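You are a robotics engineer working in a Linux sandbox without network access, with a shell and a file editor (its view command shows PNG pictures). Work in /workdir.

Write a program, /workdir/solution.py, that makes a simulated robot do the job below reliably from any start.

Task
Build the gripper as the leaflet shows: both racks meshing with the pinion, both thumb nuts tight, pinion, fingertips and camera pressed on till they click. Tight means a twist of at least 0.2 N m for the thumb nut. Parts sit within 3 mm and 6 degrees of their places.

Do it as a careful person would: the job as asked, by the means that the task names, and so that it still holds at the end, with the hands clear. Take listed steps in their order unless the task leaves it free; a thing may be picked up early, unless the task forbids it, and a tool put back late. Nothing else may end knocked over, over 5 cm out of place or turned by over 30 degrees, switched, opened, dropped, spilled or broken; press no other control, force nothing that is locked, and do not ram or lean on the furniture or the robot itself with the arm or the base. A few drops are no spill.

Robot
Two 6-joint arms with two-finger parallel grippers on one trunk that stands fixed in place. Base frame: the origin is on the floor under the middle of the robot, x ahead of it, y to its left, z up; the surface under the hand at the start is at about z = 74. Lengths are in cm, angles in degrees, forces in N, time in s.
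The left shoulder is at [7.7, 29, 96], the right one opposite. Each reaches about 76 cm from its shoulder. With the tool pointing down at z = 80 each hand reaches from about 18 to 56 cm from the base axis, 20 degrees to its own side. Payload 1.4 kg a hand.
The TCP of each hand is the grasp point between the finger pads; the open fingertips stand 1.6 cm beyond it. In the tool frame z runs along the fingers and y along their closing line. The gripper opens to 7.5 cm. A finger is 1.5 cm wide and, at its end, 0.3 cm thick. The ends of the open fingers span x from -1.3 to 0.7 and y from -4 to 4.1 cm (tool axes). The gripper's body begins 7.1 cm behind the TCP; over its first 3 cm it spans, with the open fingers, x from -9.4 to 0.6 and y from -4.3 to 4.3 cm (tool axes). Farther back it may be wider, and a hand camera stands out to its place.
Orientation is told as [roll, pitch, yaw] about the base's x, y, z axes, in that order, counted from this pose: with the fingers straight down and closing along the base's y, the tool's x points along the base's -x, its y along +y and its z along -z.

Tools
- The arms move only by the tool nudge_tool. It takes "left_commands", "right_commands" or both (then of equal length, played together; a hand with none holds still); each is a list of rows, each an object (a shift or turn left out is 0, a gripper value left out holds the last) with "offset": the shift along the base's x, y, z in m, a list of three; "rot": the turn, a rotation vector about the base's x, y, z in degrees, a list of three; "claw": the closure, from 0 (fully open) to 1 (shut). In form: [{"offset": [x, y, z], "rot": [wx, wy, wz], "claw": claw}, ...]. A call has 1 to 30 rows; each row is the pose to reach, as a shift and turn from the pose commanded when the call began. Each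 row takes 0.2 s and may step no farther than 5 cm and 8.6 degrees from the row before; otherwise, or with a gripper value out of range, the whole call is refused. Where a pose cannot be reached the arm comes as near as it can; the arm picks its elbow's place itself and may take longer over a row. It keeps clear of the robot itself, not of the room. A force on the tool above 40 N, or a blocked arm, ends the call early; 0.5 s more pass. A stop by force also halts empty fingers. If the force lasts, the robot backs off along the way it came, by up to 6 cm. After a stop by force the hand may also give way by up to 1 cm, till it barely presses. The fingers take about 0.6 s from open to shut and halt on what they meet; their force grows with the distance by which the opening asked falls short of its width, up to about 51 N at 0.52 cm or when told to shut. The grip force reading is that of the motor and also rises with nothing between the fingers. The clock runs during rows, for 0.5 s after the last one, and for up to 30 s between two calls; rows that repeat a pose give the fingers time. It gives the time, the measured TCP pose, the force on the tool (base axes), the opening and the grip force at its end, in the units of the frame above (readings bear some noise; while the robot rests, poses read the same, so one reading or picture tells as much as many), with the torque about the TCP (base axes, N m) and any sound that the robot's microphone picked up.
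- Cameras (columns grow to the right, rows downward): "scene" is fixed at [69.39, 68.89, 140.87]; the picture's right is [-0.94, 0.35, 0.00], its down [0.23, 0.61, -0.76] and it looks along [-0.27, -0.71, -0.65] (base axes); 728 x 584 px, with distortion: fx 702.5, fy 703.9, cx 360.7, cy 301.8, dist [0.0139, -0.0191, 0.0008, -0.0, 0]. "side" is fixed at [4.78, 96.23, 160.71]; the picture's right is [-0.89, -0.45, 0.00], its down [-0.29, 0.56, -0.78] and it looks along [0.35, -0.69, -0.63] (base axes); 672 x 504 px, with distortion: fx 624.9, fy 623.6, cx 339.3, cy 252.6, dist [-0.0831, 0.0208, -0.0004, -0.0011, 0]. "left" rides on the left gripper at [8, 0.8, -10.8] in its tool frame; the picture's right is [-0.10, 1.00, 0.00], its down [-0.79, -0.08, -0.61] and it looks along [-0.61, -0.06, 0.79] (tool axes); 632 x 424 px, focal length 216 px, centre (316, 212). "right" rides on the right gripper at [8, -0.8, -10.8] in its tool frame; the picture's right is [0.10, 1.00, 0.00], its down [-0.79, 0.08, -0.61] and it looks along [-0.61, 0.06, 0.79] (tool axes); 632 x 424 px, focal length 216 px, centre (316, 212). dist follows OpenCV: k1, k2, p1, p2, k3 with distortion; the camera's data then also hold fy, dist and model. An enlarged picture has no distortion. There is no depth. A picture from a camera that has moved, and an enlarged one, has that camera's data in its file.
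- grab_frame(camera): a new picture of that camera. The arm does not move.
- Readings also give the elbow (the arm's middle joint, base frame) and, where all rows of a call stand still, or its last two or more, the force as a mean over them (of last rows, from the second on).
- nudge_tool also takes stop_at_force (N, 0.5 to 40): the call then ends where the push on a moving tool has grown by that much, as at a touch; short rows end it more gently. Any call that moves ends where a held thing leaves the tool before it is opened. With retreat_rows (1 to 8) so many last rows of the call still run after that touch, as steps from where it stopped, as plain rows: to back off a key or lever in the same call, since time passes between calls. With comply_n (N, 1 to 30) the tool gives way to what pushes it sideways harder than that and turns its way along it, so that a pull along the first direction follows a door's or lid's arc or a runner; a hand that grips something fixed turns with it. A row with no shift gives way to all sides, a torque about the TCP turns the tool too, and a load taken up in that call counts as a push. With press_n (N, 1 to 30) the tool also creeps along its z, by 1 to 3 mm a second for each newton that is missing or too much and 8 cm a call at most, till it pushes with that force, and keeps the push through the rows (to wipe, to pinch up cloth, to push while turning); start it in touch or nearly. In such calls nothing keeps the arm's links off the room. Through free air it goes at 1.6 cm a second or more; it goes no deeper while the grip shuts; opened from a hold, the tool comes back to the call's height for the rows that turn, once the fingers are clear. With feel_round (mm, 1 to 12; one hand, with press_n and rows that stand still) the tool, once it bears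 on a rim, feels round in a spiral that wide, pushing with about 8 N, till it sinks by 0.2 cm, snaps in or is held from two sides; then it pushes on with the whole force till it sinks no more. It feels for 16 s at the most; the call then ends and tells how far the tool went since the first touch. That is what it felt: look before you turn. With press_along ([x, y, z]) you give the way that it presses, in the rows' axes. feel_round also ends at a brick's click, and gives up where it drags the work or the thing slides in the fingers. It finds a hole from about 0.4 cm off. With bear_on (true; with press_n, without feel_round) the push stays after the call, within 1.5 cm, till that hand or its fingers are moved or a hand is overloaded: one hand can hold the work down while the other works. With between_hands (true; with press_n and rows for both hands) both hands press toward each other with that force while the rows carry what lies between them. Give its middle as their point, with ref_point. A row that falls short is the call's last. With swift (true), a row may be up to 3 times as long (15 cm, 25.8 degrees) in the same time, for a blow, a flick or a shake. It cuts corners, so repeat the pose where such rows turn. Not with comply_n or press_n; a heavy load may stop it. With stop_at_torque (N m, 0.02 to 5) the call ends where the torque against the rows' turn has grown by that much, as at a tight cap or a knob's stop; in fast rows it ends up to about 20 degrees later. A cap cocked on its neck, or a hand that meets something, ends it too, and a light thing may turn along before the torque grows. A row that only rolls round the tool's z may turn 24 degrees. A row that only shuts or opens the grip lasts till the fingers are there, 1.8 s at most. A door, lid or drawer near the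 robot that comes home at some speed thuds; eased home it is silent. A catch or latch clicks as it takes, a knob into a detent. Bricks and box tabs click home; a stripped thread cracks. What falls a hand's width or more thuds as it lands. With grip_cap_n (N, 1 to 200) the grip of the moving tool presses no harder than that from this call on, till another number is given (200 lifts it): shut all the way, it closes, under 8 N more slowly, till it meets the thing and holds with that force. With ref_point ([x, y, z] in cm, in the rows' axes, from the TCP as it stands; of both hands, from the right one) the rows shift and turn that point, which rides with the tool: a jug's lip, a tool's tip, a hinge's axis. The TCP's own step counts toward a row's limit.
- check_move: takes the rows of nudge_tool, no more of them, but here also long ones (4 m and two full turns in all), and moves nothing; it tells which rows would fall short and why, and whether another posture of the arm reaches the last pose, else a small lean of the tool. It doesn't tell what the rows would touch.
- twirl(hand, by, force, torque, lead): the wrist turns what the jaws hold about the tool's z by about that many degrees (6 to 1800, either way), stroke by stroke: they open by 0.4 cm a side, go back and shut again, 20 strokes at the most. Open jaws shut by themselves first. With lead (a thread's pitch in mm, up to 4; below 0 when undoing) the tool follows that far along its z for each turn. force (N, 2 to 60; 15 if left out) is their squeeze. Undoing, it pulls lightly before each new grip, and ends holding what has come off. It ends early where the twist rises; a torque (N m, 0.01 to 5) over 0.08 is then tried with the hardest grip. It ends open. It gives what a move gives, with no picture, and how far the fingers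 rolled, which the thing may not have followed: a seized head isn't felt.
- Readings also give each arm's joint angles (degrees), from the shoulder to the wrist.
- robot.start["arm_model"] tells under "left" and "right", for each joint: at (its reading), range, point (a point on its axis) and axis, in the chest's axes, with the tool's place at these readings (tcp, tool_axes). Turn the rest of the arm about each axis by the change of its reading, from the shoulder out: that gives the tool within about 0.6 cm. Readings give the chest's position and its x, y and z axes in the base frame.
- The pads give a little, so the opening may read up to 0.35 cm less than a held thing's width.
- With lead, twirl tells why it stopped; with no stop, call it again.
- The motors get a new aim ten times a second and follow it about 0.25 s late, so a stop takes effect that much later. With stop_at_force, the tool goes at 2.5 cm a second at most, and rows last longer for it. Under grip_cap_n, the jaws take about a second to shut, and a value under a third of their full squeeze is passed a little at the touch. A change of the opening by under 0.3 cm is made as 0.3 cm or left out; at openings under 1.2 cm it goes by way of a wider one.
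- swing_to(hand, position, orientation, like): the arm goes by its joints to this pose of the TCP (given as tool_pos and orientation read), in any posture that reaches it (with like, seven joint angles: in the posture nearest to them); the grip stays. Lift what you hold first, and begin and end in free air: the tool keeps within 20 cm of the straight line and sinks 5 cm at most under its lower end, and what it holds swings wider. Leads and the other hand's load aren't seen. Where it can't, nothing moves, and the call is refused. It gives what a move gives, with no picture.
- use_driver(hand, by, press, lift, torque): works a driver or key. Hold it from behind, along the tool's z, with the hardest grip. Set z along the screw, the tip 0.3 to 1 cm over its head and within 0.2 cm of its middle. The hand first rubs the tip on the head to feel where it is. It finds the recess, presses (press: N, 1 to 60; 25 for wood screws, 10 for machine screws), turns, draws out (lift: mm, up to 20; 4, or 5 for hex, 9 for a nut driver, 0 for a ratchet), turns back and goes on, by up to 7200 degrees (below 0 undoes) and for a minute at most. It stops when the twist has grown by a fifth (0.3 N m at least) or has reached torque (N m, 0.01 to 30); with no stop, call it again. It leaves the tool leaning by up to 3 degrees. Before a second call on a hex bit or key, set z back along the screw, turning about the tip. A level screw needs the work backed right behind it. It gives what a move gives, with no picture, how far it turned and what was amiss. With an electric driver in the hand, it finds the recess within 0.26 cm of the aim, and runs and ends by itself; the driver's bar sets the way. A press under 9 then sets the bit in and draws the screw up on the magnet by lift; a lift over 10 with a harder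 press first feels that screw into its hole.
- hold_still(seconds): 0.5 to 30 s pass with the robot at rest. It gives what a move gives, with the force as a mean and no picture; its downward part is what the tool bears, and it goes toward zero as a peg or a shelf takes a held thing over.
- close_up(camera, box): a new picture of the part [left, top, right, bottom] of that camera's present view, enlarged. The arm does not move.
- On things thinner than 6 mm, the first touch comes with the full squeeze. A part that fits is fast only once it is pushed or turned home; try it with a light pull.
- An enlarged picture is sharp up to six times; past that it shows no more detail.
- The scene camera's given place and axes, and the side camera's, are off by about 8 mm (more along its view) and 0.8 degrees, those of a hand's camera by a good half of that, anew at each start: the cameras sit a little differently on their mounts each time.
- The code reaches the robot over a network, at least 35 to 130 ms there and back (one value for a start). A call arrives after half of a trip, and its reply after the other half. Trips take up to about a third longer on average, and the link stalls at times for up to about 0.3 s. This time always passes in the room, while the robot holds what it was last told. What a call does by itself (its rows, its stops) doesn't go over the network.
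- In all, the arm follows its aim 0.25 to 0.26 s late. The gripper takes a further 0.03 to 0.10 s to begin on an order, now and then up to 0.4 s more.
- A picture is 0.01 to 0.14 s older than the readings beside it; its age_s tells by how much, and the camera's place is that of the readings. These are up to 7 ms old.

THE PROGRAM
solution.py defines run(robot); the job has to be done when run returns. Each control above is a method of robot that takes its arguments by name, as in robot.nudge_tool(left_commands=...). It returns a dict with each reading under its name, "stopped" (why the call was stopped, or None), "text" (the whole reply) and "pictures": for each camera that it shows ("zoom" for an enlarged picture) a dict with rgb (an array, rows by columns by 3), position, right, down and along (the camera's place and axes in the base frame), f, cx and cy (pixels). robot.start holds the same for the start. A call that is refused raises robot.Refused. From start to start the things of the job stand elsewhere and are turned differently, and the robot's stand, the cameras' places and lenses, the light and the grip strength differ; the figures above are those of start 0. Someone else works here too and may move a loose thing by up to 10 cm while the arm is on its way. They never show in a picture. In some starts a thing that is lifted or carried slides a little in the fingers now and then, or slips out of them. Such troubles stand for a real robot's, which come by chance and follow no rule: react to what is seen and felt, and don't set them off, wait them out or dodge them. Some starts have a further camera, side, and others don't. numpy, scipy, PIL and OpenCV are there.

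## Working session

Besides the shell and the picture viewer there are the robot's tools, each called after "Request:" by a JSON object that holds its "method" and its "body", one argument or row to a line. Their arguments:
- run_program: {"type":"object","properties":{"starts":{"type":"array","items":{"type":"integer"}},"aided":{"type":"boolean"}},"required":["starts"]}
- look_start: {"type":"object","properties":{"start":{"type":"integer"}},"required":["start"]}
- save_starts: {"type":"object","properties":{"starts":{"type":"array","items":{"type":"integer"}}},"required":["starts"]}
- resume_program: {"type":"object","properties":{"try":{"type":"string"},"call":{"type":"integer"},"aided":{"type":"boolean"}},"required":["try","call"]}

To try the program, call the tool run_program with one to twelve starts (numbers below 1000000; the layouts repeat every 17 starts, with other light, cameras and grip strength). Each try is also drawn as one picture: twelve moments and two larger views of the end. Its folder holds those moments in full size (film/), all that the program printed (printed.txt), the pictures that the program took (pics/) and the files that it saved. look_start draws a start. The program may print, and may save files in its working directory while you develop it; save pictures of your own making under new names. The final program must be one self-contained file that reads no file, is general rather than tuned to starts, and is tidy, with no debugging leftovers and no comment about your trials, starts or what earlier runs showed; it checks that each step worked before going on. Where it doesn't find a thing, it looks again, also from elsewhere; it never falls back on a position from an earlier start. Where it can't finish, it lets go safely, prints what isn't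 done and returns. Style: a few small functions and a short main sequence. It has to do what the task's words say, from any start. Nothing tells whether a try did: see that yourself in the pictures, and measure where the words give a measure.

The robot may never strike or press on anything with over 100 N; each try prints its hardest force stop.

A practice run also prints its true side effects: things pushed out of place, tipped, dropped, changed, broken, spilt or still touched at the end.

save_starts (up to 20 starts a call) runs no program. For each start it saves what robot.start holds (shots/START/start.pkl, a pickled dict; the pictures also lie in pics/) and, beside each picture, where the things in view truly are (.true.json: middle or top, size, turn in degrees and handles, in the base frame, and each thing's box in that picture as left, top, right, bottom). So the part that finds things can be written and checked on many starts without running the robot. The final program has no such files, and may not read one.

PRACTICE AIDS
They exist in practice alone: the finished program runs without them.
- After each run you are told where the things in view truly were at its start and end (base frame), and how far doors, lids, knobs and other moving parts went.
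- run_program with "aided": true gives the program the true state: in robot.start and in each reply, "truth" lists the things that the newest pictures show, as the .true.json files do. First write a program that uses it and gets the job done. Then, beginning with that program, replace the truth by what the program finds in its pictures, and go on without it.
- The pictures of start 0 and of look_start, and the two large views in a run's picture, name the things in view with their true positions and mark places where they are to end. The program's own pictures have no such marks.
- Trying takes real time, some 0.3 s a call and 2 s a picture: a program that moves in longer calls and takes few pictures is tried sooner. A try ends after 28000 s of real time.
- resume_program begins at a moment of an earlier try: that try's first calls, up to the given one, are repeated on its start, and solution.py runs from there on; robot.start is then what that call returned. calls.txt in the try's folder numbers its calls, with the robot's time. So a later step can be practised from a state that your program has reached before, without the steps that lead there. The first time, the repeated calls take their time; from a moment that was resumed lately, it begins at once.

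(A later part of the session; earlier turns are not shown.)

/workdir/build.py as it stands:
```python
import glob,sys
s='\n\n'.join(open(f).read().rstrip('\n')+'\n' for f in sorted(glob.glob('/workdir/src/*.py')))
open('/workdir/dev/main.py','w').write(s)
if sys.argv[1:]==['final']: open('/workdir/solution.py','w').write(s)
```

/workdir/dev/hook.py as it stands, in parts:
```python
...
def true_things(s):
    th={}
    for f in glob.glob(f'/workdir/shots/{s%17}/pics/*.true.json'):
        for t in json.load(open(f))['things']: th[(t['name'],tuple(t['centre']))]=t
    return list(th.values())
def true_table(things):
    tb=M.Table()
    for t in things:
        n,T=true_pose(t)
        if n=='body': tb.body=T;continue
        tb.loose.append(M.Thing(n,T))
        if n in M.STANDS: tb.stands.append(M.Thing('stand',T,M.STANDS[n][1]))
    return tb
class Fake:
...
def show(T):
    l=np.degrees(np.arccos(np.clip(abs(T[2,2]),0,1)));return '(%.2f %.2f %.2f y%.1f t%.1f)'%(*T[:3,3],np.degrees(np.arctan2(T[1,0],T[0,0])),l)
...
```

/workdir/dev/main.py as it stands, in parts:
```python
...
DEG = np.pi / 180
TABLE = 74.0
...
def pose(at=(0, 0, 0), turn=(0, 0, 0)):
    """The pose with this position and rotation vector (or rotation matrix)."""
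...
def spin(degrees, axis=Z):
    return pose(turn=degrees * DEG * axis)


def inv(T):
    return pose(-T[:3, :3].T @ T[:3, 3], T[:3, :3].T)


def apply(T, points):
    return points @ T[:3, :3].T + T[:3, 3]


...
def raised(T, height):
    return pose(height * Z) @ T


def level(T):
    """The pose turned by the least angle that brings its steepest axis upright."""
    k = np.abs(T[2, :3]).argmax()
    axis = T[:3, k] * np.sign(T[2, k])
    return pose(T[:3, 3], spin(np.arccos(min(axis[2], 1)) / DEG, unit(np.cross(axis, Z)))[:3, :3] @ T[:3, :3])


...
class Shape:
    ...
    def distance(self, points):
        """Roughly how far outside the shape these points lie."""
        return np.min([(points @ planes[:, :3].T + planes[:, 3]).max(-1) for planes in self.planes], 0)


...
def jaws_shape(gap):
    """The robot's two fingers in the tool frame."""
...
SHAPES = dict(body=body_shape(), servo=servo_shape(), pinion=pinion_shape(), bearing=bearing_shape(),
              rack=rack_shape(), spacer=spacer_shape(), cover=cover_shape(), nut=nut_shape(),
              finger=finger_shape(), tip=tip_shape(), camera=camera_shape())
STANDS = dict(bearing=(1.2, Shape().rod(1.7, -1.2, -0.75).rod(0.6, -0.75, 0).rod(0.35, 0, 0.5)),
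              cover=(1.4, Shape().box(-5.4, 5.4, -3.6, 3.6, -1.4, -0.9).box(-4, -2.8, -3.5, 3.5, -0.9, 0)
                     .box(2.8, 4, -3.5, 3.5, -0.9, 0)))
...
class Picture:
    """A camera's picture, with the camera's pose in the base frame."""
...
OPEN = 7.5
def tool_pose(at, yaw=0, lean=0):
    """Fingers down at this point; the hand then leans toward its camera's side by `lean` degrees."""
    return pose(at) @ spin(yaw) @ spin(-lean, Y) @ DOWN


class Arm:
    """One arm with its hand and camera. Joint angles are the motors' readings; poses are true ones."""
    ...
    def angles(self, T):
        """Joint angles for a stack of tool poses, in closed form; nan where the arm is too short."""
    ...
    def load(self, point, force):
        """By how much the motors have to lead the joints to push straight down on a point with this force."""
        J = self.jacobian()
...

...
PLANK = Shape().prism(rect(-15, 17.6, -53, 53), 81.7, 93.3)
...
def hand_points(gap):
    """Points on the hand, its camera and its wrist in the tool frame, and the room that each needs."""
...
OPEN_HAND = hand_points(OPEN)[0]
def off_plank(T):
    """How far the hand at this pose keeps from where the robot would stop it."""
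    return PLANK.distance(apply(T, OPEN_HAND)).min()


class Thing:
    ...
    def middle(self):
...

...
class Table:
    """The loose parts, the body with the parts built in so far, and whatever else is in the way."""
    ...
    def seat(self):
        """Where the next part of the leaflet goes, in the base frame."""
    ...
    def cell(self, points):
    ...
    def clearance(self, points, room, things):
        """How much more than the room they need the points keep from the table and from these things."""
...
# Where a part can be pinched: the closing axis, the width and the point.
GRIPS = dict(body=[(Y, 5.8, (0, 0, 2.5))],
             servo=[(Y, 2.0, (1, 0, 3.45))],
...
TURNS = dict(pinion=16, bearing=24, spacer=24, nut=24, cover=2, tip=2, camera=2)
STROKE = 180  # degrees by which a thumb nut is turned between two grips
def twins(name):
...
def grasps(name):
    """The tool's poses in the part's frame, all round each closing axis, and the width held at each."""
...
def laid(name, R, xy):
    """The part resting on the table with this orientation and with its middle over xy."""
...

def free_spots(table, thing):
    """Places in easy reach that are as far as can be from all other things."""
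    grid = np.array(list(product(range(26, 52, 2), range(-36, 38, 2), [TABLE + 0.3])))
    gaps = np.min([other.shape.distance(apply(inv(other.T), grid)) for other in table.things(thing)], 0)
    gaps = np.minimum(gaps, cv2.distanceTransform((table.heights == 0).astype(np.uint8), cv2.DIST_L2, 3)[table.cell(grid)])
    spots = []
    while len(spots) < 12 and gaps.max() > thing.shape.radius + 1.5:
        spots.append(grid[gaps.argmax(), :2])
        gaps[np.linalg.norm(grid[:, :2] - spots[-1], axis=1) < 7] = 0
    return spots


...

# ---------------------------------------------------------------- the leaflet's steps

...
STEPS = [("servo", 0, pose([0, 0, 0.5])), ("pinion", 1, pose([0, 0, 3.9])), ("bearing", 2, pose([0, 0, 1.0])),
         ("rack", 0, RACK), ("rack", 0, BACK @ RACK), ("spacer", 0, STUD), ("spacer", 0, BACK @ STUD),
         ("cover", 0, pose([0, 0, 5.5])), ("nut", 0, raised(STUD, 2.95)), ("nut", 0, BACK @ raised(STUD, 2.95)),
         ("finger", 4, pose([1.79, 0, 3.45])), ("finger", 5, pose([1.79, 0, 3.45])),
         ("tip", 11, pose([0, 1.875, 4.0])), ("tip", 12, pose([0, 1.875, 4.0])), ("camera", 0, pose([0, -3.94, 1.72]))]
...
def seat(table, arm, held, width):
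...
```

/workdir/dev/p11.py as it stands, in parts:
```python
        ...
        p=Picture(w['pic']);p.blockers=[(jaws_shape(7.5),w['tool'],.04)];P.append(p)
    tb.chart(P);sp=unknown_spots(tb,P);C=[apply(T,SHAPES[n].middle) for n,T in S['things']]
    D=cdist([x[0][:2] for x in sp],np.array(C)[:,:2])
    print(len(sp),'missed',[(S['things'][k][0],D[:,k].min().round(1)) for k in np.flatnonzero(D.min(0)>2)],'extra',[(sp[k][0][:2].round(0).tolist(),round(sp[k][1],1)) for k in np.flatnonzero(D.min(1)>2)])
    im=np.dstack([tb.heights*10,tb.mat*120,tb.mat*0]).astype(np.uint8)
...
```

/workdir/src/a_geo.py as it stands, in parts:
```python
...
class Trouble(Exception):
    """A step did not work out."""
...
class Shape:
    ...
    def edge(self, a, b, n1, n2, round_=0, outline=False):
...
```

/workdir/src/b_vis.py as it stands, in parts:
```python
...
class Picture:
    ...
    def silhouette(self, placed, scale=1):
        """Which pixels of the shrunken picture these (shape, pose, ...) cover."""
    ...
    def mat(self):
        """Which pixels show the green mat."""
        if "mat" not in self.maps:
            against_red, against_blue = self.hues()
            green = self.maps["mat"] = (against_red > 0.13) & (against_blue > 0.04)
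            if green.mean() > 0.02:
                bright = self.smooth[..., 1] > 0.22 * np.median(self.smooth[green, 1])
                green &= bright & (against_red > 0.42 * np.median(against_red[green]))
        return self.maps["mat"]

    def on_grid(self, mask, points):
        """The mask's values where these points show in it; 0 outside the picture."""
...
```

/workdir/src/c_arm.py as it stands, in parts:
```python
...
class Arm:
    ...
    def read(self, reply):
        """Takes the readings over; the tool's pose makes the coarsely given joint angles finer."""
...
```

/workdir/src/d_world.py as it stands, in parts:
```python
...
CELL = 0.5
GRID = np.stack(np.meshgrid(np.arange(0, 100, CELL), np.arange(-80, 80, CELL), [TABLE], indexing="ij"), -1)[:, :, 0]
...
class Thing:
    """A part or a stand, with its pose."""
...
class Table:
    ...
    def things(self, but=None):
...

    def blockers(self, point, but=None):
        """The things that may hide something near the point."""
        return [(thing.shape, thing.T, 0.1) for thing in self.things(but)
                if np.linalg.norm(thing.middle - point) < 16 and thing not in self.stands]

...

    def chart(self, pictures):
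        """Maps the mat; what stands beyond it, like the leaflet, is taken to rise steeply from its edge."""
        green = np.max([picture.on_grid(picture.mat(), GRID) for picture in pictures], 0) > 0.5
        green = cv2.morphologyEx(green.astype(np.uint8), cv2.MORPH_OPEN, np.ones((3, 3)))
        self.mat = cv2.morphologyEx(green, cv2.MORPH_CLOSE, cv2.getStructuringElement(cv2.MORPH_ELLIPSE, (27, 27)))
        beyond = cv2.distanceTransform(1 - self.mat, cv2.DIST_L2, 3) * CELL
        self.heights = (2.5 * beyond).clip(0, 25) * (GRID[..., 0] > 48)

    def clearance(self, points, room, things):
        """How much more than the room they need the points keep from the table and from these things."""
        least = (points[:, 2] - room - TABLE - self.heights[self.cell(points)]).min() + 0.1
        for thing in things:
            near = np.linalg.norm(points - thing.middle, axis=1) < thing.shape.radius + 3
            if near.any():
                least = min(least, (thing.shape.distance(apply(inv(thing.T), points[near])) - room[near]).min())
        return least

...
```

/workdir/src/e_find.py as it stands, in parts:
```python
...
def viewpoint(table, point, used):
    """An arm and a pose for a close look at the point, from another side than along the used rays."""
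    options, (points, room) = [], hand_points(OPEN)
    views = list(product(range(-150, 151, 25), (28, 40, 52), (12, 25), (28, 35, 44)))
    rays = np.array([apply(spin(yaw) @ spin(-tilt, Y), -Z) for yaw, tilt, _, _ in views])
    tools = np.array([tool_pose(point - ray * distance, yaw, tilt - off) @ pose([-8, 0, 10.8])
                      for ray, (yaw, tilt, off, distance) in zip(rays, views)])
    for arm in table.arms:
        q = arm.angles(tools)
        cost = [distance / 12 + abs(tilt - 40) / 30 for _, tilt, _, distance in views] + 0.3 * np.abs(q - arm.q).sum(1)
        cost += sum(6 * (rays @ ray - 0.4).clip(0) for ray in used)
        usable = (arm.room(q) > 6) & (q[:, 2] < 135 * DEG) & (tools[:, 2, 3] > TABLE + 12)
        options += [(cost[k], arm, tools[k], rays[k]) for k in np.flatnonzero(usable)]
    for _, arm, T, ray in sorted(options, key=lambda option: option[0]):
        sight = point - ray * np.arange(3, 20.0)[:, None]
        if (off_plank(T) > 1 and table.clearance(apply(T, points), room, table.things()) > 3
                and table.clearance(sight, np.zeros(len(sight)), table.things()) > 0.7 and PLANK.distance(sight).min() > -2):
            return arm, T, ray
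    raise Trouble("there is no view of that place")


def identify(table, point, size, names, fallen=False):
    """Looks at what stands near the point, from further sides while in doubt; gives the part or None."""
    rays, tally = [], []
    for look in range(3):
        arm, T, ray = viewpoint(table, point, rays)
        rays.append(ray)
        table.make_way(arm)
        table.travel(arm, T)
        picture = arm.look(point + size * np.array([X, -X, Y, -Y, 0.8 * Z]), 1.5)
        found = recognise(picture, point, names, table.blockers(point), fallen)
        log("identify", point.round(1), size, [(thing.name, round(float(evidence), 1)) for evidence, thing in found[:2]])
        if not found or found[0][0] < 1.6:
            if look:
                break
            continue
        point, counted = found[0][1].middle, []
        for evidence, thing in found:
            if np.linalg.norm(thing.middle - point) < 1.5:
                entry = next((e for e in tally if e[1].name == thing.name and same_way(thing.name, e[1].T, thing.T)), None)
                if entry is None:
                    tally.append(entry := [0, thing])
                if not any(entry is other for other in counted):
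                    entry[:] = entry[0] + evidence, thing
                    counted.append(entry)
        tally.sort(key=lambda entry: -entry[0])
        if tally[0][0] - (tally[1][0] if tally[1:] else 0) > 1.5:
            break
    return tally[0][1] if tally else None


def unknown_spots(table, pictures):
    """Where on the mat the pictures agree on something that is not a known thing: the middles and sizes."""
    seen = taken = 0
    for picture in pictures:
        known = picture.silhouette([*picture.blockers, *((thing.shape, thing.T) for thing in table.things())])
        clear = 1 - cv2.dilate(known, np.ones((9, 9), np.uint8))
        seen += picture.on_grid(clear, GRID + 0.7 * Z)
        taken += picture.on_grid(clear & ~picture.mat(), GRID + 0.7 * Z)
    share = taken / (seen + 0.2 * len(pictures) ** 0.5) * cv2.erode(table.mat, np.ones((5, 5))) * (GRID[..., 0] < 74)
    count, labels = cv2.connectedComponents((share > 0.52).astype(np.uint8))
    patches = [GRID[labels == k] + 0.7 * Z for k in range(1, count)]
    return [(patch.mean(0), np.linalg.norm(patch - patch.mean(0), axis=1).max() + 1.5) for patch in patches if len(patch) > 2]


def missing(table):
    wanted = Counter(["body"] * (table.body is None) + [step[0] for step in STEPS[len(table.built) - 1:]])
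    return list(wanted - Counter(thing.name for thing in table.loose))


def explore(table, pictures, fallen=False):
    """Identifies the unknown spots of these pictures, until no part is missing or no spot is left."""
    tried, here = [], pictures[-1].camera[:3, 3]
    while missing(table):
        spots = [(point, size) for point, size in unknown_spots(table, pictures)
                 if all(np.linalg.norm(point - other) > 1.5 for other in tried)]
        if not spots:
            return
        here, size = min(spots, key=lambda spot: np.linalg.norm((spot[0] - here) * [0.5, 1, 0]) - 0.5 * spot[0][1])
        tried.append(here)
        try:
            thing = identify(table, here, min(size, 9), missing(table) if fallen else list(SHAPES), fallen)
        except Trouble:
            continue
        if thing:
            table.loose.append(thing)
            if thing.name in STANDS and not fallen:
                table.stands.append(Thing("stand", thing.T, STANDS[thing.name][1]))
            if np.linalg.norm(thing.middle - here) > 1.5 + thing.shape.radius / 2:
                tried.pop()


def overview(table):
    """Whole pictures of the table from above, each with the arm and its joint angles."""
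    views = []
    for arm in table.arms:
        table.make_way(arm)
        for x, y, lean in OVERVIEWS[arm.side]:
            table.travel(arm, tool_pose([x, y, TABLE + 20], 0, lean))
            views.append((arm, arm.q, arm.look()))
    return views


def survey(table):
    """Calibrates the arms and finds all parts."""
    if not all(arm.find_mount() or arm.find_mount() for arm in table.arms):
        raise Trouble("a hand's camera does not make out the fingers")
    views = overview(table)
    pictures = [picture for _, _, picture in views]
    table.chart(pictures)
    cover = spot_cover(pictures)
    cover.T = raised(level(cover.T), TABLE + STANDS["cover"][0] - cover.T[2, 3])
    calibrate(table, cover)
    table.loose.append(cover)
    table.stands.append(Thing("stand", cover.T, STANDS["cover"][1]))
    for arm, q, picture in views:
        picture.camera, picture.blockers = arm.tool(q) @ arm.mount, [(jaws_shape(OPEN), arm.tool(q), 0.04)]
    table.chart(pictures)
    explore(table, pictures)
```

View /workdir/m.png

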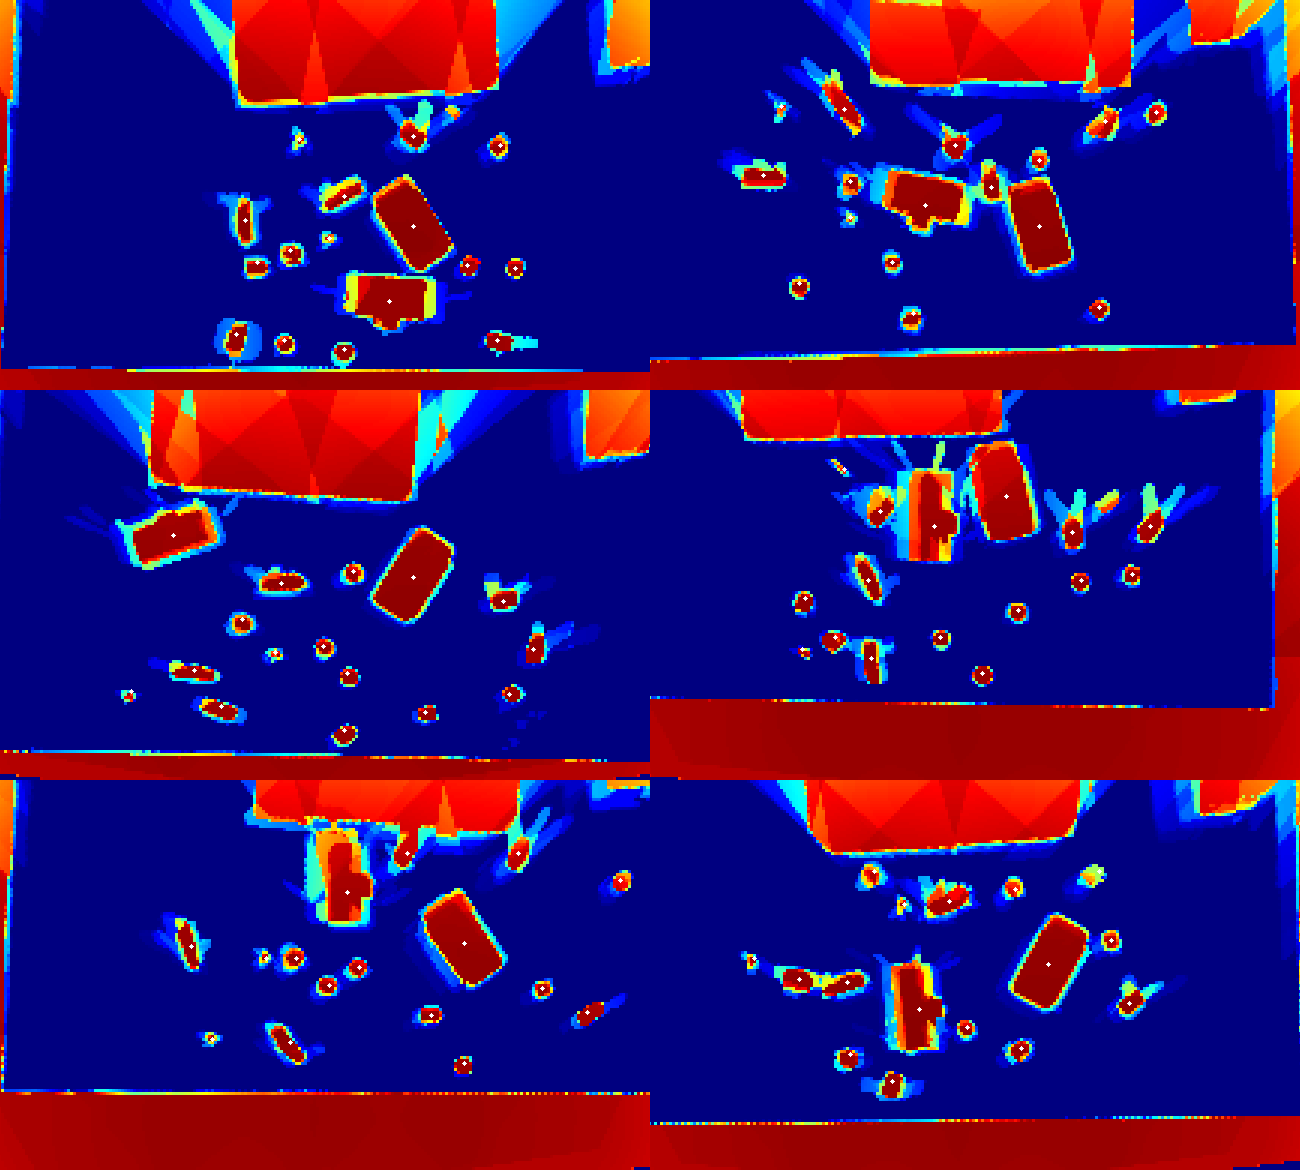

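```bash
cd /workdir && python3 - <<'E'
p='/workdir/src/d_world.py';s=open(p).read()
a=s.index('    def chart');b=s.index('    def clearance')
s=s[:a]+'''    def votes(self, pictures, things=()):
        """For each cell, the share of the pictures that show neither the mat there nor one of these things."""
        seen, taken = 0.05, 0.0
        for picture in pictures:
            known = picture.silhouette([*picture.blockers, *((thing.shape, thing.T) for thing in things)])
            clear = 1 - cv2.dilate(known, np.ones((9, 9)))
            weight = (np.linalg.norm(GRID - picture.camera[:3, 3], axis=-1) / 35).clip(1) ** -4
            seen += weight * picture.on_grid(clear, GRID + 0.8 * Z)
            taken += weight * picture.on_grid(clear & cv2.dilate(1 - picture.mat(), np.ones((3, 3))), GRID + 0.8 * Z)
        return taken / seen, seen > 0.1

    def chart(self, pictures):
        """Maps the mat; what stands beyond it, like the leaflet, is taken to rise steeply from its edge."""
        share, seen = self.votes(pictures)
        near, sure = (cv2.morphologyEx(((share > least) | ~seen).astype(np.uint8), cv2.MORPH_OPEN, np.ones((21, 21)))
                      for least in (0.25, 0.5))
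        self.mat = 1 - cv2.dilate(near, np.ones((5, 5)))
        self.heights = (2.5 * CELL * cv2.distanceTransform(sure, cv2.DIST_L2, 3)).clip(0, 25) * (GRID[..., 0] > 48)

'''+s[b:]
open(p,'w').write(s)
p='/workdir/src/b_vis.py';s=open(p).read()
s=s.replace('''        return self.maps["mat"]
''','''        return self.maps["mat"].astype(np.uint8)
''')
open(p,'w').write(s)
p='/workdir/src/e_find.py';s=open(p).read()
a=s.index('def unknown_spots');b=s.index('def missing')
s=s[:a]+'''def unknown_spots(table, pictures, least):
    """Where on the mat at least this share of the pictures shows something unknown: the middles and sizes."""
    share = table.votes(pictures, table.things())[0] * table.mat * (GRID[..., 0] < 74)
    count, labels = cv2.connectedComponents((share > least).astype(np.uint8))
    spots = []
    for patch in (GRID[labels == k] + 0.8 * Z for k in range(1, count)):
        patch = patch[np.linalg.norm(patch - patch[(cdist(patch, patch) < 4).sum(1).argmax()], axis=1) < 8.5]
        if len(patch) > 2:
            spots.append((patch.mean(0), np.linalg.norm(patch - patch.mean(0), axis=1).max() + 1.5))
    return spots


'''+s[b:]
a=s.index('def explore');b=s.index('def overview')
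s=s[:a]+'''def explore(table, pictures, fallen=False):
    """Identifies the unknown spots of these pictures, until no part is missing or no spot is left."""
    tried, here, shares = [], pictures[-1].camera[:3, 3], [0.68, 0.45, 0.28]
    while missing(table) and shares:
        spots = [(point, size) for point, size in unknown_spots(table, pictures, shares[0])
                 if all(np.linalg.norm(point - other) > 1.5 for other in tried)]
        if not spots:
            shares.pop(0)
            continue
        here, size = min(spots, key=lambda spot: np.linalg.norm((spot[0] - here) * [0.5, 1, 0]) + 2 * spot[0][1])
        thing = identify(table, here, min(size, 9), missing(table) if fallen else list(SHAPES), fallen)
        if thing is None or np.linalg.norm(thing.middle - here) < 1.5 + thing.shape.radius / 2:
            tried.append(here)
        if thing:
            table.add(thing, not fallen)


'''+s[b:]
s=s.replace('''    table.loose.append(cover)
    table.stands.append(Thing("stand", cover.T, STANDS["cover"][1]))
''','''    table.add(cover, True)
''')
s=s.replace('''    raise Trouble("there is no view of that place")
''','''    return None, None, None
''').replace('''        rays.append(ray)
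        table.make_way''','''        if arm is None:
            break
        rays.append(ray)
        table.make_way''')
open(p,'w').write(s)
p='/workdir/src/d_world.py';s=open(p).read()
s=s.replace('''    def blockers(self''','''    def add(self, thing, on_stand):
        self.loose.append(thing)
        if on_stand and thing.name in STANDS:
            self.stands.append(Thing("stand", thing.T, STANDS[thing.name][1]))

    def blockers(self''')
open(p,'w').write(s)
E
python3 build.py; cd dev; sed -i 's/sp=unknown_spots(tb,P)/sp=unknown_spots(tb,P,.68);s2=unknown_spots(tb,P,.45)/; s/round(sp\[k\]\[1\],1))/float(round(sp[k][1],1)))/; s/D\[:,k\].min().round(1))/float(D[:,k].min().round(1)),float(cdist([x[0][:2] for x in s2],[C[k][:2]]).min().round(1)))/; s/^    t=time.time();c=spot.*//; s/^    print(s,.cover.*/    print(s,end=" ")/' p11.py; python3 p11.py
```

```text
0 18 missed [] extra [([62.0, -14.0], 2.5), ([73.0, -38.0], 2.4)]
1 16 missed [('rack', 2.6, 2.4), ('camera', 4.2, 4.4)] extra [([68.0, 78.0], 8.0), ([53.0, 35.0], 7.7)]
2 17 missed [] extra [([38.0, -34.0], 3.6)]
3 19 missed [] extra [([30.0, 4.0], 2.0), ([60.0, -15.0], 2.1), ([69.0, -44.0], 6.0)]
4 16 missed [('tip', 2.2, 1.3)] extra [([63.0, -12.0], 2.8)]
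5 17 missed [] extra [([72.0, -34.0], 3.5)]
6 17 missed [] extra [([74.0, -31.0], 2.2)]
9 17 missed [] extra [([68.0, 78.0], 7.7)]
10 17 missed [] extra [([69.0, 79.0], 8.2)]
11 16 missed [('body', 2.6, 1.9)] extra [([63.0, 4.0], 8.9)]
12 18 missed [] extra [([64.0, -12.0], 2.5), ([73.0, -32.0], 5.3)]
13 17 missed [] extra [([72.0, -12.0], 3.5)]
14 18 missed [] extra [([70.0, 80.0], 5.2), ([72.0, -13.0], 2.5)]
15 18 missed [] extra [([55.0, 77.0], 9.5), ([60.0, -15.0], 3.3)]
```

```bash
cd /workdir && sed -i 's/ \* table.mat \* (GRID\[..., 0\] < 74)/ * table.mat * (GRID[..., 0] < 73) * (np.abs(GRID[..., 1]) < 68)/' src/e_find.py && python3 - <<'E'
p='/workdir/src/f_plan.py';s=open(p).read()
a=s.index('def free_spots');b=s.index('# ---------------------------------------------------------------- the leaflet')
s=s[:a]+'''def free_spots(table, thing, count=12):
    """Places in easy reach that are as far as can be from all other things."""
    grid = np.array(list(product(range(26, 52, 2), range(-40, 46, 2), [TABLE + 0.3])))
    gaps = CELL * cv2.distanceTransform(table.mat, cv2.DIST_L2, 3)[table.cell(grid)]
    for other in table.things(thing):
        gaps = np.minimum(gaps, other.shape.distance(apply(inv(other.T), grid)))
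    spots = []
    while len(spots) < count and gaps.max() > min(thing.shape.radius + 1.5, 6):
        spots.append(grid[gaps.argmax(), :2])
        gaps[np.linalg.norm(grid[:, :2] - spots[-1], axis=1) < 7] = 0
    return spots


def strain(arm, tools, lift):
    """How awkward these tool poses are for the arm, if it also has to rise from them; inf if out of reach."""
    cost = np.full(tools.shape[:-2], np.inf)
    lean = np.arccos(-tools[..., 2, 2].clip(-1, 1)) / DEG
    usable = (np.abs(tools[..., 2, 1]) < 0.15) & (lean < 62)
    low, high = arm.angles(tools[usable]), arm.angles(raised(tools[usable], lift))
    room = np.minimum(arm.room(low), arm.room(high))
    stretch = np.nan_to_num(50 - np.minimum(low[:, 2], high[:, 2]) / DEG).clip(0)
    near = (room > 3) & (tools[usable][:, 0, 3] < 36)
    x, z = (tools[usable][near][:, k, :3] @ OPEN_HAND[::3].T + tools[usable][near][:, k, 3:] for k in (0, 2))
    room[near] -= 99 * ((x < PLANK.vertices[:, 0].max()) & (z > PLANK.vertices[:, 2].min()) & (z < PLANK.vertices[:, 2].max())).any(1)
    cost[usable] = np.where(room > 3, (lean[usable] / 30) ** 2 + ((16 - room).clip(0) / 10) ** 2 + (stretch / 20) ** 2, np.inf)
    return cost


def over_stroke(cost):
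    """The worst of the costs that a nut's stroke passes, for costs at each of its twins."""
    return np.max([np.roll(cost, k, 0) for k in range(STROKE // 15 + 1)], 0)


def fits(table, thing, T, grasp, width, spare):
    """Whether the hand, opened wider than the part by `spare`, can come down round the part at pose T."""
    if thing.shape.distance(apply(grasp, hand_points(width + 0.2)[0])).min() < 0:
        return False
    points, room = hand_points(min(width + spare, OPEN))
    return all(table.clearance(apply(raised(T @ grasp, up), points), room, table.things(thing)) > 0
               and off_plank(raised(T @ grasp, 1.6 * up)) > 0 for up in (0, 1.5, 3))


def plan(table, thing, seat, shunned=()):
    """The first move on the part's best way to its seat, which may lead by places on the table.

    Gives the arm, the part's pose (of those that look alike), the grasp, its width, where the part
    goes, and whether that is the seat. `shunned` holds (arm, tool pose) that have failed before.
    """
    name, (holds, widths), arms = thing.name, grasps(thing.name), table.arms
    upright, count = thing.T[2, 2] > 0.9, TURNS.get(name, 1)
    postures = [spin(yaw) for yaw in range(0, 360 // count, 30)]
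    postures += [] if upright else [spin(yaw) @ level(thing.T) for yaw in range(0, 360, 30)]
    places = [thing.T, *(laid(name, R, xy) for xy in free_spots(table, thing) for R in postures), seat]
    poses = np.array(places)[:, None] @ twins(name)
    tools = poses[:, :, None] @ holds
    costs = [strain(arm, tools, 5) for arm in arms]
    for arm, T in shunned:
        costs[arms.index(arm)] += 6 * np.exp(-(((tools - T) ** 2).sum(-2) @ [3, 3, 3, 0.1]))
    cost = np.concatenate(costs, -1)
    hull = hand_points(3)[0][ConvexHull(hand_points(3)[0]).vertices]
    cost[np.tile((tools[..., 2, :3] @ hull.T).min(-1) + tools[..., 2, 3] < TABLE + 0.05, 2)] = np.inf
    cost[-1] *= 3
    if name == "nut":
        cost[-1][np.tile(tools[-1, ..., 2, 2] > -0.99, 2)] = np.inf
        cost[-1] = over_stroke(cost[-1])
    checked = set()
    while True:
        best, rest = cost.min(1), np.r_[np.full(len(places) - 1, np.inf), 0]
        for _ in range(4):
            onward = (best + rest[:, None])[1:]
            total = best + onward.min(0) + 4
            rest[:-1] = total.min(1)[:-1]
        if rest[0] == np.inf:
            raise Trouble(f"there is no way to bring the {name} to its seat")
        stops, here = [], 0
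        while here != len(places) - 1:
            g = total[here].argmin()
            there = onward[:, g].argmin() + 1
            stops += [(k, cost[k, :, g].argmin(), g) for k in (here, there)]
            here = there
        for k, twin, g in set(stops) - checked:
            spare = 0.7 if k == len(places) - 1 else 1.6
            if not fits(table, thing, poses[k, twin], holds[g % len(holds)], widths[g % len(holds)], spare):
                cost[k, twin, g % len(holds)::len(holds)] = np.inf
        checked.update(stops)
        if all(cost[stop] < np.inf for stop in stops):
            (_, twin, g), (there, last_twin, _) = stops[:2]
            plan.info = rest[0], len(stops) // 2, len(checked)  # dev
            return (arms[g // len(holds)], poses[0, twin], holds[g % len(holds)], widths[g % len(holds)],
                    poses[there, last_twin], len(stops) == 2)


def awkwardness(arms, bodies):
    """How hard the work on a body at each of these poses would be, with the fingers straight down."""
    def each(tools):
        return np.array([strain(arm, bodies @ np.array(tools)[:, None], 5) for arm in arms])
    cost = each([tool_pose((0, -3.94, 4.5), -90)]).min((0, 1))
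    for x in (-5.2, 5.2):
        cost += over_stroke(each([tool_pose((x, 0, 8), yaw) for yaw in range(0, 360, 15)]).swapaxes(0, 1)).min((0, 1))
    for z in (5, 13):
        cost += 2 * each([tool_pose((0, 0, z), yaw) for yaw in (0, 180)]).min((0, 1))
    return cost


def work_places(table, body):
    """Poses for the body that would make the work clearly easier than its present one, the best first."""
    poses = np.array([body.T] + [pose([x, y, TABLE]) @ spin(yaw)
                                 for x, y, yaw in product(range(30, 48, 2), range(-36, 42, 2), range(0, 360, 15))])
    cost = awkwardness(table.arms, poses).clip(max=50)
    cost[1:] += 1.5 + np.linalg.norm(poses[1:, :2, 3] - [36, 0], axis=1) / 40
    outline = np.array(list(product(np.linspace(-6.6, 6.6, 9), np.linspace(-4.8, 2.9, 6), [2.0])))
    for k in np.argsort(cost):
        points = apply(poses[k], outline)
        if k == 0:
            return
        if table.mat[table.cell(points)].all() and all(
                thing.shape.distance(apply(inv(thing.T), points - [0, 0, 1.4])).min() > 2.5 for thing in table.things(body)):
            yield poses[k]


'''+s[b:]
s=s.replace("body=[(Y, 5.8, (0, 0, 2.5))]","body=[(Y, 5.8, (0, 0, 2.6))]")
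open(p,'w').write(s)
p='/workdir/dev/hook.py';s=open(p).read()
s=s.replace('''def true_table(things):
    tb=M.Table()''','''def true_table(things,arms=None):
    tb=M.Table(arms)''')
open(p,'w').write(s)
E
python3 build.py; cd dev; cat > t_plan.py <<'E'
from hook import *
from main import *
for s in map(int,sys.argv[1:]):
    arms=[Arm(Fake(s),h) for h in('left','right')];tb=true_table(true_things(s),arms);t0=time.time()
    if os.path.exists(f'/workdir/data/s{s}.pkl'):
        S=pickle.load(open(f'/workdir/data/s{s}.pkl','rb'));P=[]
        for w in S['wide']:
            p=Picture(w['pic']);p.camera=inv(S['D'])@p.camera;p.blockers=[(jaws_shape(7.5),inv(S['D'])@w['tool'],.04)];P.append(p)
        tb.chart(P)
    body=Thing('body',tb.body);tb.body=None;tb.loose.append(body);o=['%.1f %s'%(awkwardness(arms,body.T[None])[0],show(body.T))]
    for k,T in zip(range(6),work_places(tb,body)):
        try: plan(tb,body,T);o.append('-> %d %.1f %s n%d'%(k,awkwardness(arms,T[None])[0],show(T),plan.info[1]));body.T=T;break
        except Trouble: pass
    else: o.append('stay')
    tb.loose.remove(body);tb.body=body.T;print(s,*o);o=[]
    for name,_,_ in STEPS:
        th=min((t for t in tb.loose if t.name==name),key=lambda t:np.linalg.norm(t.middle-tb.body[:3,3]))
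        try:
            arm,T,g,w,goal,last=plan(tb,th,tb.seat());o.append('%s %d:%.0f'%(name[:3],plan.info[1],plan.info[0]-4*plan.info[1]))
        except Trouble: o.append('%s FAIL(%.0f,%.0f)'%(name,*th.middle[:2]))
        tb.loose.remove(th);tb.built.append((name,inv(tb.body)@tb.seat()))
    print('   ',', '.join(o),'%.0fs'%(time.time()-t0))
E
export OMP_NUM_THREADS=1; python3 t_plan.py 0 1 2 3 4 5 6 7 8 > o1.txt 2>&1 & python3 t_plan.py 9 10 11 12 13 14 15 16 > o2.txt 2>&1; wait; cat o1.txt o2.txt
```

```text
0 inf (48.80 14.64 74.00 y-6.0 t0.0) -> 0 0.0 (42.00 10.00 74.00 y60.0 t0.0) n1
    ser 1:0, pin 1:0, bea 1:0, rac 1:7, rac 1:0, spa 1:0, spa 1:3, cov 1:0, nut 2:0, nut 2:6, fin 2:4, fin 1:2, tip 1:8, tip 2:6, cam 3:5 7s
1 0.2 (43.17 17.87 74.00 y-23.0 t0.0) stay
    ser 2:1, pin 1:0, bea 1:0, rac 1:0, rac 1:0, spa 1:0, spa 1:0, cov 1:0, nut 1:0, nut 2:0, fin 1:2, fin 2:1, tip 2:5, tip 2:5, cam 2:9 5s
2 2.5 (41.45 6.32 74.00 y95.0 t0.0) -> 0 0.0 (38.00 2.00 74.00 y60.0 t0.0) n1
    servo FAIL(19,18), pin 1:0, bea 1:0, rac 1:0, rac 1:0, spa 1:2, spa 1:0, cov 1:0, nut 1:0, nut 2:1, fin 1:0, fin 1:0, tip 1:13, tip FAIL(18,-4), cam 2:5 7s
3 inf (30.05 -3.17 74.00 y-94.0 t0.0) -> 0 0.0 (32.00 0.00 74.00 y-150.0 t0.0) n1
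    ser 2:1, pin 1:4, bea 1:0, rac 1:0, rac 1:0, spa 1:0, spa 1:1, cov 1:0, nut FAIL(22,14), nut 1:1, fin 2:2, fin 1:5, tip 3:5, tip 2:5, cam 3:5 7s
4 0.0 (40.92 17.15 74.00 y5.0 t0.0) stay
    ser 1:0, pin 1:4, bea 1:0, rac 1:0, rac 1:4, spa 1:1, spa 1:0, cov 1:2, nut 1:0, nut 2:4, fin 1:0, fin 2:1, tip 3:5, tip FAIL(64,-14), cam 3:5 7s
5 inf (29.65 16.37 74.00 y-86.0 t0.0) -> 0 0.0 (36.00 2.00 74.00 y-135.0 t0.0) n1
    ser 1:0, pin 1:0, bea 1:0, rac 1:0, rac 1:0, spa 1:0, spa 1:0, cov 1:4, nut 1:0, nut 2:2, fin 1:2, fin 1:1, tip 3:5, tip 1:8, cam 3:7 5s
6 inf (31.25 6.58 74.00 y-85.0 t0.0) -> 0 0.0 (36.00 2.00 74.00 y-135.0 t0.0) n1
    ser 1:0, pin 1:2, bea 1:0, rac 1:0, rac 2:4, spa 1:0, spa 1:0, cov 1:0, nut 1:0, nut 2:4, fin 1:7, fin 2:1, tip 3:5, tip 2:5, cam 3:5 6s
7 0.0 (38.17 20.04 74.00 y119.0 t0.0) stay
    ser 1:0, pin 1:0, bea 1:0, rac 1:0, rac 1:1, spa 1:0, spa 1:0, cov 1:0, nut 2:0, nut 2:2, fin 1:0, fin 2:4, tip 3:6, tip 2:12, camera FAIL(46,32) 7s
8 0.0 (37.23 7.25 74.00 y4.0 t0.0) stay
    ser 2:0, pin 1:0, bea 1:0, rac 1:0, rac 1:0, spa 1:0, spa 1:1, cov 1:0, nut 2:1, nut 1:2, fin 1:0, fin 1:0, tip 3:5, tip 3:5, cam 3:5 6s
9 inf (46.37 14.79 74.00 y-66.0 t0.0) -> 0 0.0 (34.00 -6.00 74.00 y15.0 t0.0) n1
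    ser 1:4, pin 1:0, bea 1:0, rac 1:0, rac 2:1, spa 1:0, spa 1:0, cov 1:1, nut 1:0, nut 1:0, fin 1:0, fin 2:4, tip 2:8, tip 2:6, cam 2:8 6s
10 inf (33.10 25.71 74.00 y-71.0 t0.0) -> 0 0.0 (36.00 -8.00 74.00 y15.0 t0.0) n1
    ser 1:4, pin 1:2, bea 1:2, rac 1:1, rac 1:0, spacer FAIL(18,16), spa 1:0, cov 1:0, nut 2:1, nut 2:1, fin 1:0, fin 1:4, tip 2:8, tip 3:7, cam 2:8 5s
11 inf (60.88 5.15 74.00 y1.0 t0.0) -> 0 0.1 (36.00 0.00 74.00 y30.0 t0.0) n1
    ser 2:8, pin 1:0, bea 1:0, rac 1:0, rac 1:0, spa 1:0, spa 1:0, cov 1:0, nut 1:0, nut 2:2, fin 1:0, fin 1:7, tip 2:8, tip 2:8, cam 1:8 5s
12 inf (47.93 14.09 74.00 y-103.0 t0.0) -> 0 0.0 (36.00 4.00 74.00 y-150.0 t0.0) n1
    ser 1:2, pin 1:0, bea 1:0, rac 2:4, rac 1:0, spa 1:0, spa 1:4, cov 1:0, nut 1:0, nut 2:2, fin 1:2, fin 1:4, tip 2:8, tip 2:5, cam 3:5 8s
13 inf (52.61 33.28 74.00 y110.0 t0.0) -> 0 0.0 (36.00 -12.00 74.00 y-75.0 t0.0) n1
    ser 1:2, pin 1:0, bea 1:0, rac 1:3, rac 1:2, spa 1:1, spa 1:0, cov 1:0, nut 1:0, nut 1:0, fin 1:0, fin 1:0, tip 2:8, tip 2:8, cam 3:7 8s
14 inf (50.54 20.98 74.00 y-97.0 t0.0) -> 0 0.0 (36.00 0.00 74.00 y-60.0 t0.0) n1
    ser 2:2, pin 1:0, bea 1:0, rac 1:0, rac 2:1, spa 1:0, spa 1:0, cov 1:0, nut 1:0, nut 1:1, fin 1:4, fin 2:6, tip 1:8, tip 2:12, cam 3:5 5s
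15 inf (56.90 15.95 74.00 y0.0 t0.0) -> 0 0.0 (34.00 -6.00 74.00 y90.0 t0.0) n2
    ser 2:1, pin 1:0, bea 1:0, rac 1:0, rac 1:0, spa 1:0, spa 1:4, cov 1:8, nut 1:0, nut 1:2, fin 2:1, fin 1:2, tip 3:5, tip 3:5, cam 3:5 6s
16 1.3 (39.78 5.84 74.00 y7.0 t0.0) stay
    ser 1:0, pin 1:0, bea 1:4, rac 1:0, rac 1:0, spa 1:0, spa 1:0, cov 1:0, nut 1:2, nut 2:2, fin 1:0, fin 1:0, tip 3:5, tip 3:5, cam 2:5 7s
```

```bash
cd /workdir/dev; cat > t_plan2.py <<'E'
from hook import *
from main import *
def lean(T): return np.degrees(np.arctan2(T[2,0],-T[2,2]))*-1
for s in map(int,sys.argv[1:]):
    arms=[Arm(Fake(s),h) for h in('left','right')];tb=true_table(true_things(s),arms);t0=time.time()
    body=Thing('body',tb.body);tb.body=None;tb.loose.append(body)
    for k,T in zip(range(6),work_places(tb,body)):
        try: plan(tb,body,T);body.T=T;break
        except Trouble: pass
    tb.loose.remove(body);tb.body=body.T
    for name,_,_ in STEPS:
        th=min((t for t in tb.loose if t.name==name),key=lambda t:np.linalg.norm(t.middle-tb.body[:3,3]))
        if name in('tip','camera'):
          o=[]
          try:
            for k in range(5):
                arm,T,g,w,goal,last=plan(tb,th,tb.seat());o.append('%s %.0f>%.0f %s'%(arm.side[0],lean(T@g),lean(goal@g),'up' if goal[2,2]>.9 else 'lie'));th.T=goal
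                if last: break
          except Trouble: o.append('FAIL')
          print(s,name,' | '.join(o))
        tb.loose.remove(th);tb.built.append((name,inv(tb.body)@tb.seat()))
E
python3 t_plan2.py 0 1 3 7 9 11
```

```text
0 tip l 50>-40 up
0 tip r 50>-40 up | r 20>20 up
0 camera l 10>10 lie | l 50>-40 up | l -0>-0 up
1 tip r 50>-40 up | l 30>30 up
1 tip r 50>-40 up | l 40>40 up
1 camera l 40>40 lie | r -0>-0 lie | l 50>-40 up
3 tip r -0>-0 lie | r 50>-40 up | r -0>-0 up
3 tip r 50>-40 up | r 10>10 up
3 camera l 0>0 lie | l 50>-40 up | l 40>40 up
7 tip r -0>-0 lie | r 50>-40 up | l 20>20 up
7 tip r 0>-0 lie | r 40>-50 up
7 camera FAIL
9 tip r -10>-10 lie | l 50>-40 up
9 tip l 50>-40 up | l -0>-0 up
9 camera l -0>-0 lie | l 50>50 lie | r 50>-40 up
11 tip l 40>-50 up
11 tip r -0>0 lie | l 50>-40 up
11 camera r 50>-40 up | r -0>-0 up
```

```bash
cd /workdir; grep -n -A40 "== tip" runs/031_start7/log.txt | cut -c1-170 | head -75
```

```text
133:== tip left False 3 lean 0.0 0.0
134-pick tip 0.64 [1.2 -3.8 1.1 -0.2 0.0 -2.9]
135-pick tip 0.65 [0.2 0.0 0.0 -0.0 -0.1 0.1]
136-arrive [0.9 -0.7 1.6 -0.0 0.0 -0.4]
137-settled [0.5 -0.0 1.0 0.0 0.1 -0.2]
138-gap 2.13 2.28
139-held 0.48 [1.7 -0.6 1.2 -0.4 0.1 -0.1]
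140-put [0.7 -2.4 0.7 -0.1 0.2 -0.1]
141:== tip right False 2 lean 50.05 40.0
142-pick tip 0.69 [0.9 3.2 -1.2 -0.1 0.0 0.7]
143-pick tip 0.74 [-0.4 0.5 -0.3 0.3 0.2 0.3]
144-arrive [4.0 3.6 0.4 0.8 -1.2 0.4]
145-settled [-0.5 -0.3 -0.5 0.1 0.4 0.1]
146-gap 2.1 2.28
147-held 0.71 [-0.7 -0.4 -0.1 -0.2 -0.2 0.4]
148-put [5.5 1.8 1.2 0.1 -1.3 0.2]
149:== tip left True 1 lean 1.27 0.5
150-pick tip 0.68 [0.4 -0.9 2.4 0.2 -0.3 -1.1]
151-pick tip 0.72 [-1.2 -0.8 0.7 0.1 -0.1 0.0]
152-arrive [1.4 -0.5 2.9 -0.3 -0.1 0.1]
153-settled [1.1 0.0 2.7 -0.2 -0.0 0.0]
154-gap 2.13 2.28
155-held 0.51 [0.3 -0.5 0.1 0.1 -0.3 -0.1]
156-body 0.59 [-1.0 2.5 -1.2 -0.0 0.5 0.5]
157-refit finger 0.72 [0.1 0.1 -0.0 0.1 -0.2 -0.2]
158-body 0.59 [0.2 -0.3 -0.1 -0.0 -0.1 0.2]
159-refit finger 0.75 [-0.0 0.0 -0.0 0.0 0.1 -0.2]
160-enter (0, 0) 2 [0.3 0.2 0.0 -0.5 -0.2 -0.1] gap 0.14 sunk 0.64 [1.8 0.2 6.4 -0.7 -1.0 -0.0] 
161-down [1.2 0.5 -1.5 -0.4 -0.3 0.1]
162-press 18 [1.4, -0.3, 20.7] snap
163-pressed [1.1 0.3 -0.5 -0.4 -0.2 0.1]
164-body 0.64 [-0.7 0.5 0.1 0.3 0.1 -0.2]
165-seated 0.74 [-0.3 0.1 -0.6 0.3 2.5 -0.1]
166-TRUE (1.68 0.08 foot 10.2 top 12.7 yaw -179 tilt 0) body [38.5, 21.0, 77.8] 118.0 real 857
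167:== tip right False 3 lean 0.0 0.0
168-pick tip 0.59 [0.1 -2.1 -1.9 -0.1 0.0 -1.8]
169-pick tip 0.57 [0.2 0.1 -0.3 -0.1 0.1 -0.0]
170-arrive [4.7 0.6 -1.2 0.1 -0.5 -0.2]
171-settled [0.7 -1.4 -1.6 -0.3 0.1 -0.1]
172-gap 2.1 2.28
173-held 0.52 [5.4 0.3 3.9 -0.0 1.4 -0.1]
174-put [5.4 -0.3 2.2 0.1 -1.0 -0.0]
```

```bash
cd /workdir/dev; cat > t_plan3.py <<'E'
from hook import *
from main import *
def lean(T): return np.degrees(np.arctan2(T[2,0],-T[2,2]))*-1
for s,nm,xy in ((2,'servo',(19,18)),(2,'tip',(18,-4)),(3,'nut',(22,14)),(4,'tip',(64,-14)),(7,'camera',(46,32)),(10,'spacer',(18,16))):
    arms=[Arm(Fake(s),h) for h in('left','right')];tb=true_table(true_things(s),arms)
    th=min((t for t in tb.loose if t.name==nm),key=lambda t:np.linalg.norm(t.middle[:2]-xy));print(s,nm,th.middle,th.T[:3,:3].round(2).tolist())
    H,W=grasps(nm);tools=(th.T@twins(nm))[:,None]@H;out=[]
    for arm in arms:
        for tw,g in product(range(len(tools)),range(len(H))):
            T=tools[tw,g]
            if abs(T[2,1])>.15 or abs(lean(T))>62: continue
            r=min(arm.room(arm.angles(T)),arm.room(arm.angles(raised(T,5))))
            pts,room=hand_points(W[g]+1.6);c=tb.clearance(apply(T,pts),room,tb.things(th));pl=min(off_plank(T),off_plank(raised(T,5)))
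            out.append((min(r-3,0)/5+min(c,0)+min(pl,0),arm.side[0],'lean %.0f yaw %.0f room %.0f (%.0f) clear %.1f plank %.1f'%(lean(T),np.degrees(np.arctan2(-T[1,0],-T[0,0])),r,arm.room(arm.angles(T)),c,pl),np.degrees(arm.angles(T)).round()))
    for o in sorted(out,key=lambda o:-o[0])[:4]: print('   ',*o[1:])
print(np.degrees(arm.limits).round().tolist())
E
python3 t_plan3.py
```

```text
2 servo [19.2  18.3  76.17] [[-0.69, 0.72, 0.0], [-0.72, -0.69, 0.0], [0.0, 0.0, 1.0]]
    l lean -50 yaw 46 room 31 (41) clear 0.3 plank -1.4 [ -1.  44. 128.  47.  57.  33.]
    l lean -40 yaw 46 room 36 (40) clear 1.6 plank -1.5 [  2.  34. 135.  40.  61.  41.]
    l lean -30 yaw 46 room 33 (33) clear 1.6 plank -1.5 [  6.  24. 142.  34.  67.  48.]
    l lean -20 yaw 46 room 28 (28) clear 1.7 plank -2.2 [ 12.  15. 147.  29.  73.  56.]
2 tip [17.6  -4.4  74.75] [[-0.0, 0.42, -0.91], [-0.0, -0.91, -0.42], [-1.0, 0.0, 0.0]]
    l lean -40 yaw 25 room 37 (37) clear -0.8 plank -0.6 [ 48.  53. 101.  40.  52.  69.]
    l lean -40 yaw 25 room 37 (37) clear -0.8 plank -0.6 [ 48.  53. 101.  40.  52.  69.]
    r lean -40 yaw 25 room 9 (15) clear -0.8 plank -0.6 [52. 63. 80. 73. 73. 21.]
    r lean -40 yaw 25 room 9 (15) clear -0.8 plank -0.6 [52. 63. 80. 73. 73. 21.]
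3 nut [22.5  14.2  74.65] [[-0.28, 0.96, 0.0], [-0.96, -0.28, 0.0], [0.0, 0.0, 1.0]]
    l lean -20 yaw -61 room 32 (42) clear 0.4 plank 0.2 [ 49.  40. 114.  46.  94. -11.]
    l lean -30 yaw -16 room 24 (32) clear 0.5 plank 2.1 [ 34.  48. 105.  56.  81.  16.]
    l lean -30 yaw -1 room 27 (36) clear 0.0 plank 2.5 [ 29.  46. 109.  52.  77.  24.]
    l lean -30 yaw 14 room 32 (41) clear 0.3 plank 2.1 [ 24.  43. 115.  47.  72.  34.]
4 tip [ 64.   -13.8   74.75] [[0.0, -0.98, 0.21], [0.0, 0.21, 0.98], [-1.0, 0.0, 0.0]]
    r lean -40 yaw -102 room -2 (-2) clear -0.3 plank 37.6 [  2.  91.  18.  59.  51. 108.]
    r lean -40 yaw -102 room -2 (-2) clear -0.3 plank 37.6 [  2.  91.  18.  59.  51. 108.]
    r lean 60 yaw 78 room 18 (18) clear -2.1 plank 37.8 [  3.  79.  40.  36.  33. -61.]
    r lean 60 yaw 78 room 18 (18) clear -2.1 plank 37.8 [  3.  79.  40.  36.  33. -61.]
7 camera [46.1 31.9 74.8] [[-0.19, -0.0, 0.98], [0.98, -0.0, 0.19], [0.0, 1.0, 0.0]]
    l lean 50 yaw 11 room 31 (31) clear 0.3 plank 9.9 [  0.  32. 144. -45.  99.   7.]
    l lean 40 yaw 11 room 40 (40) clear 0.4 plank 12.1 [ -1.  29. 135. -24.  97.   8.]
    l lean 30 yaw 11 room 51 (51) clear 0.4 plank 13.0 [ -2.  31. 124.  -5.  95.   8.]
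    l lean 20 yaw 11 room 64 (64) clear 0.4 plank 14.3 [ -2.  36. 111.  13.  93.   8.]
10 spacer [17.5  16.   75.15] [[-0.37, 0.93, 0.0], [-0.93, -0.37, 0.0], [0.0, 0.0, 1.0]]
    l lean -40 yaw -7 room 23 (32) clear 0.4 plank -0.0 [ 31.  48. 113.  56.  75.  19.]
    l lean -40 yaw -7 room 23 (32) clear 0.4 plank -0.0 [ 31.  48. 113.  56.  75.  19.]
    l lean -40 yaw 8 room 28 (37) clear 0.0 plank -0.1 [ 24.  45. 119.  51.  70.  26.]
    l lean -40 yaw 8 room 28 (37) clear 0.0 plank -0.1 [ 24.  45. 119.  51.  70.  26.]
[[-148.0, 173.0], [-88.0, 118.0], [2.0, 175.0], [-88.0, 88.0], [2.0, 178.0], [-118.0, 118.0]]
```

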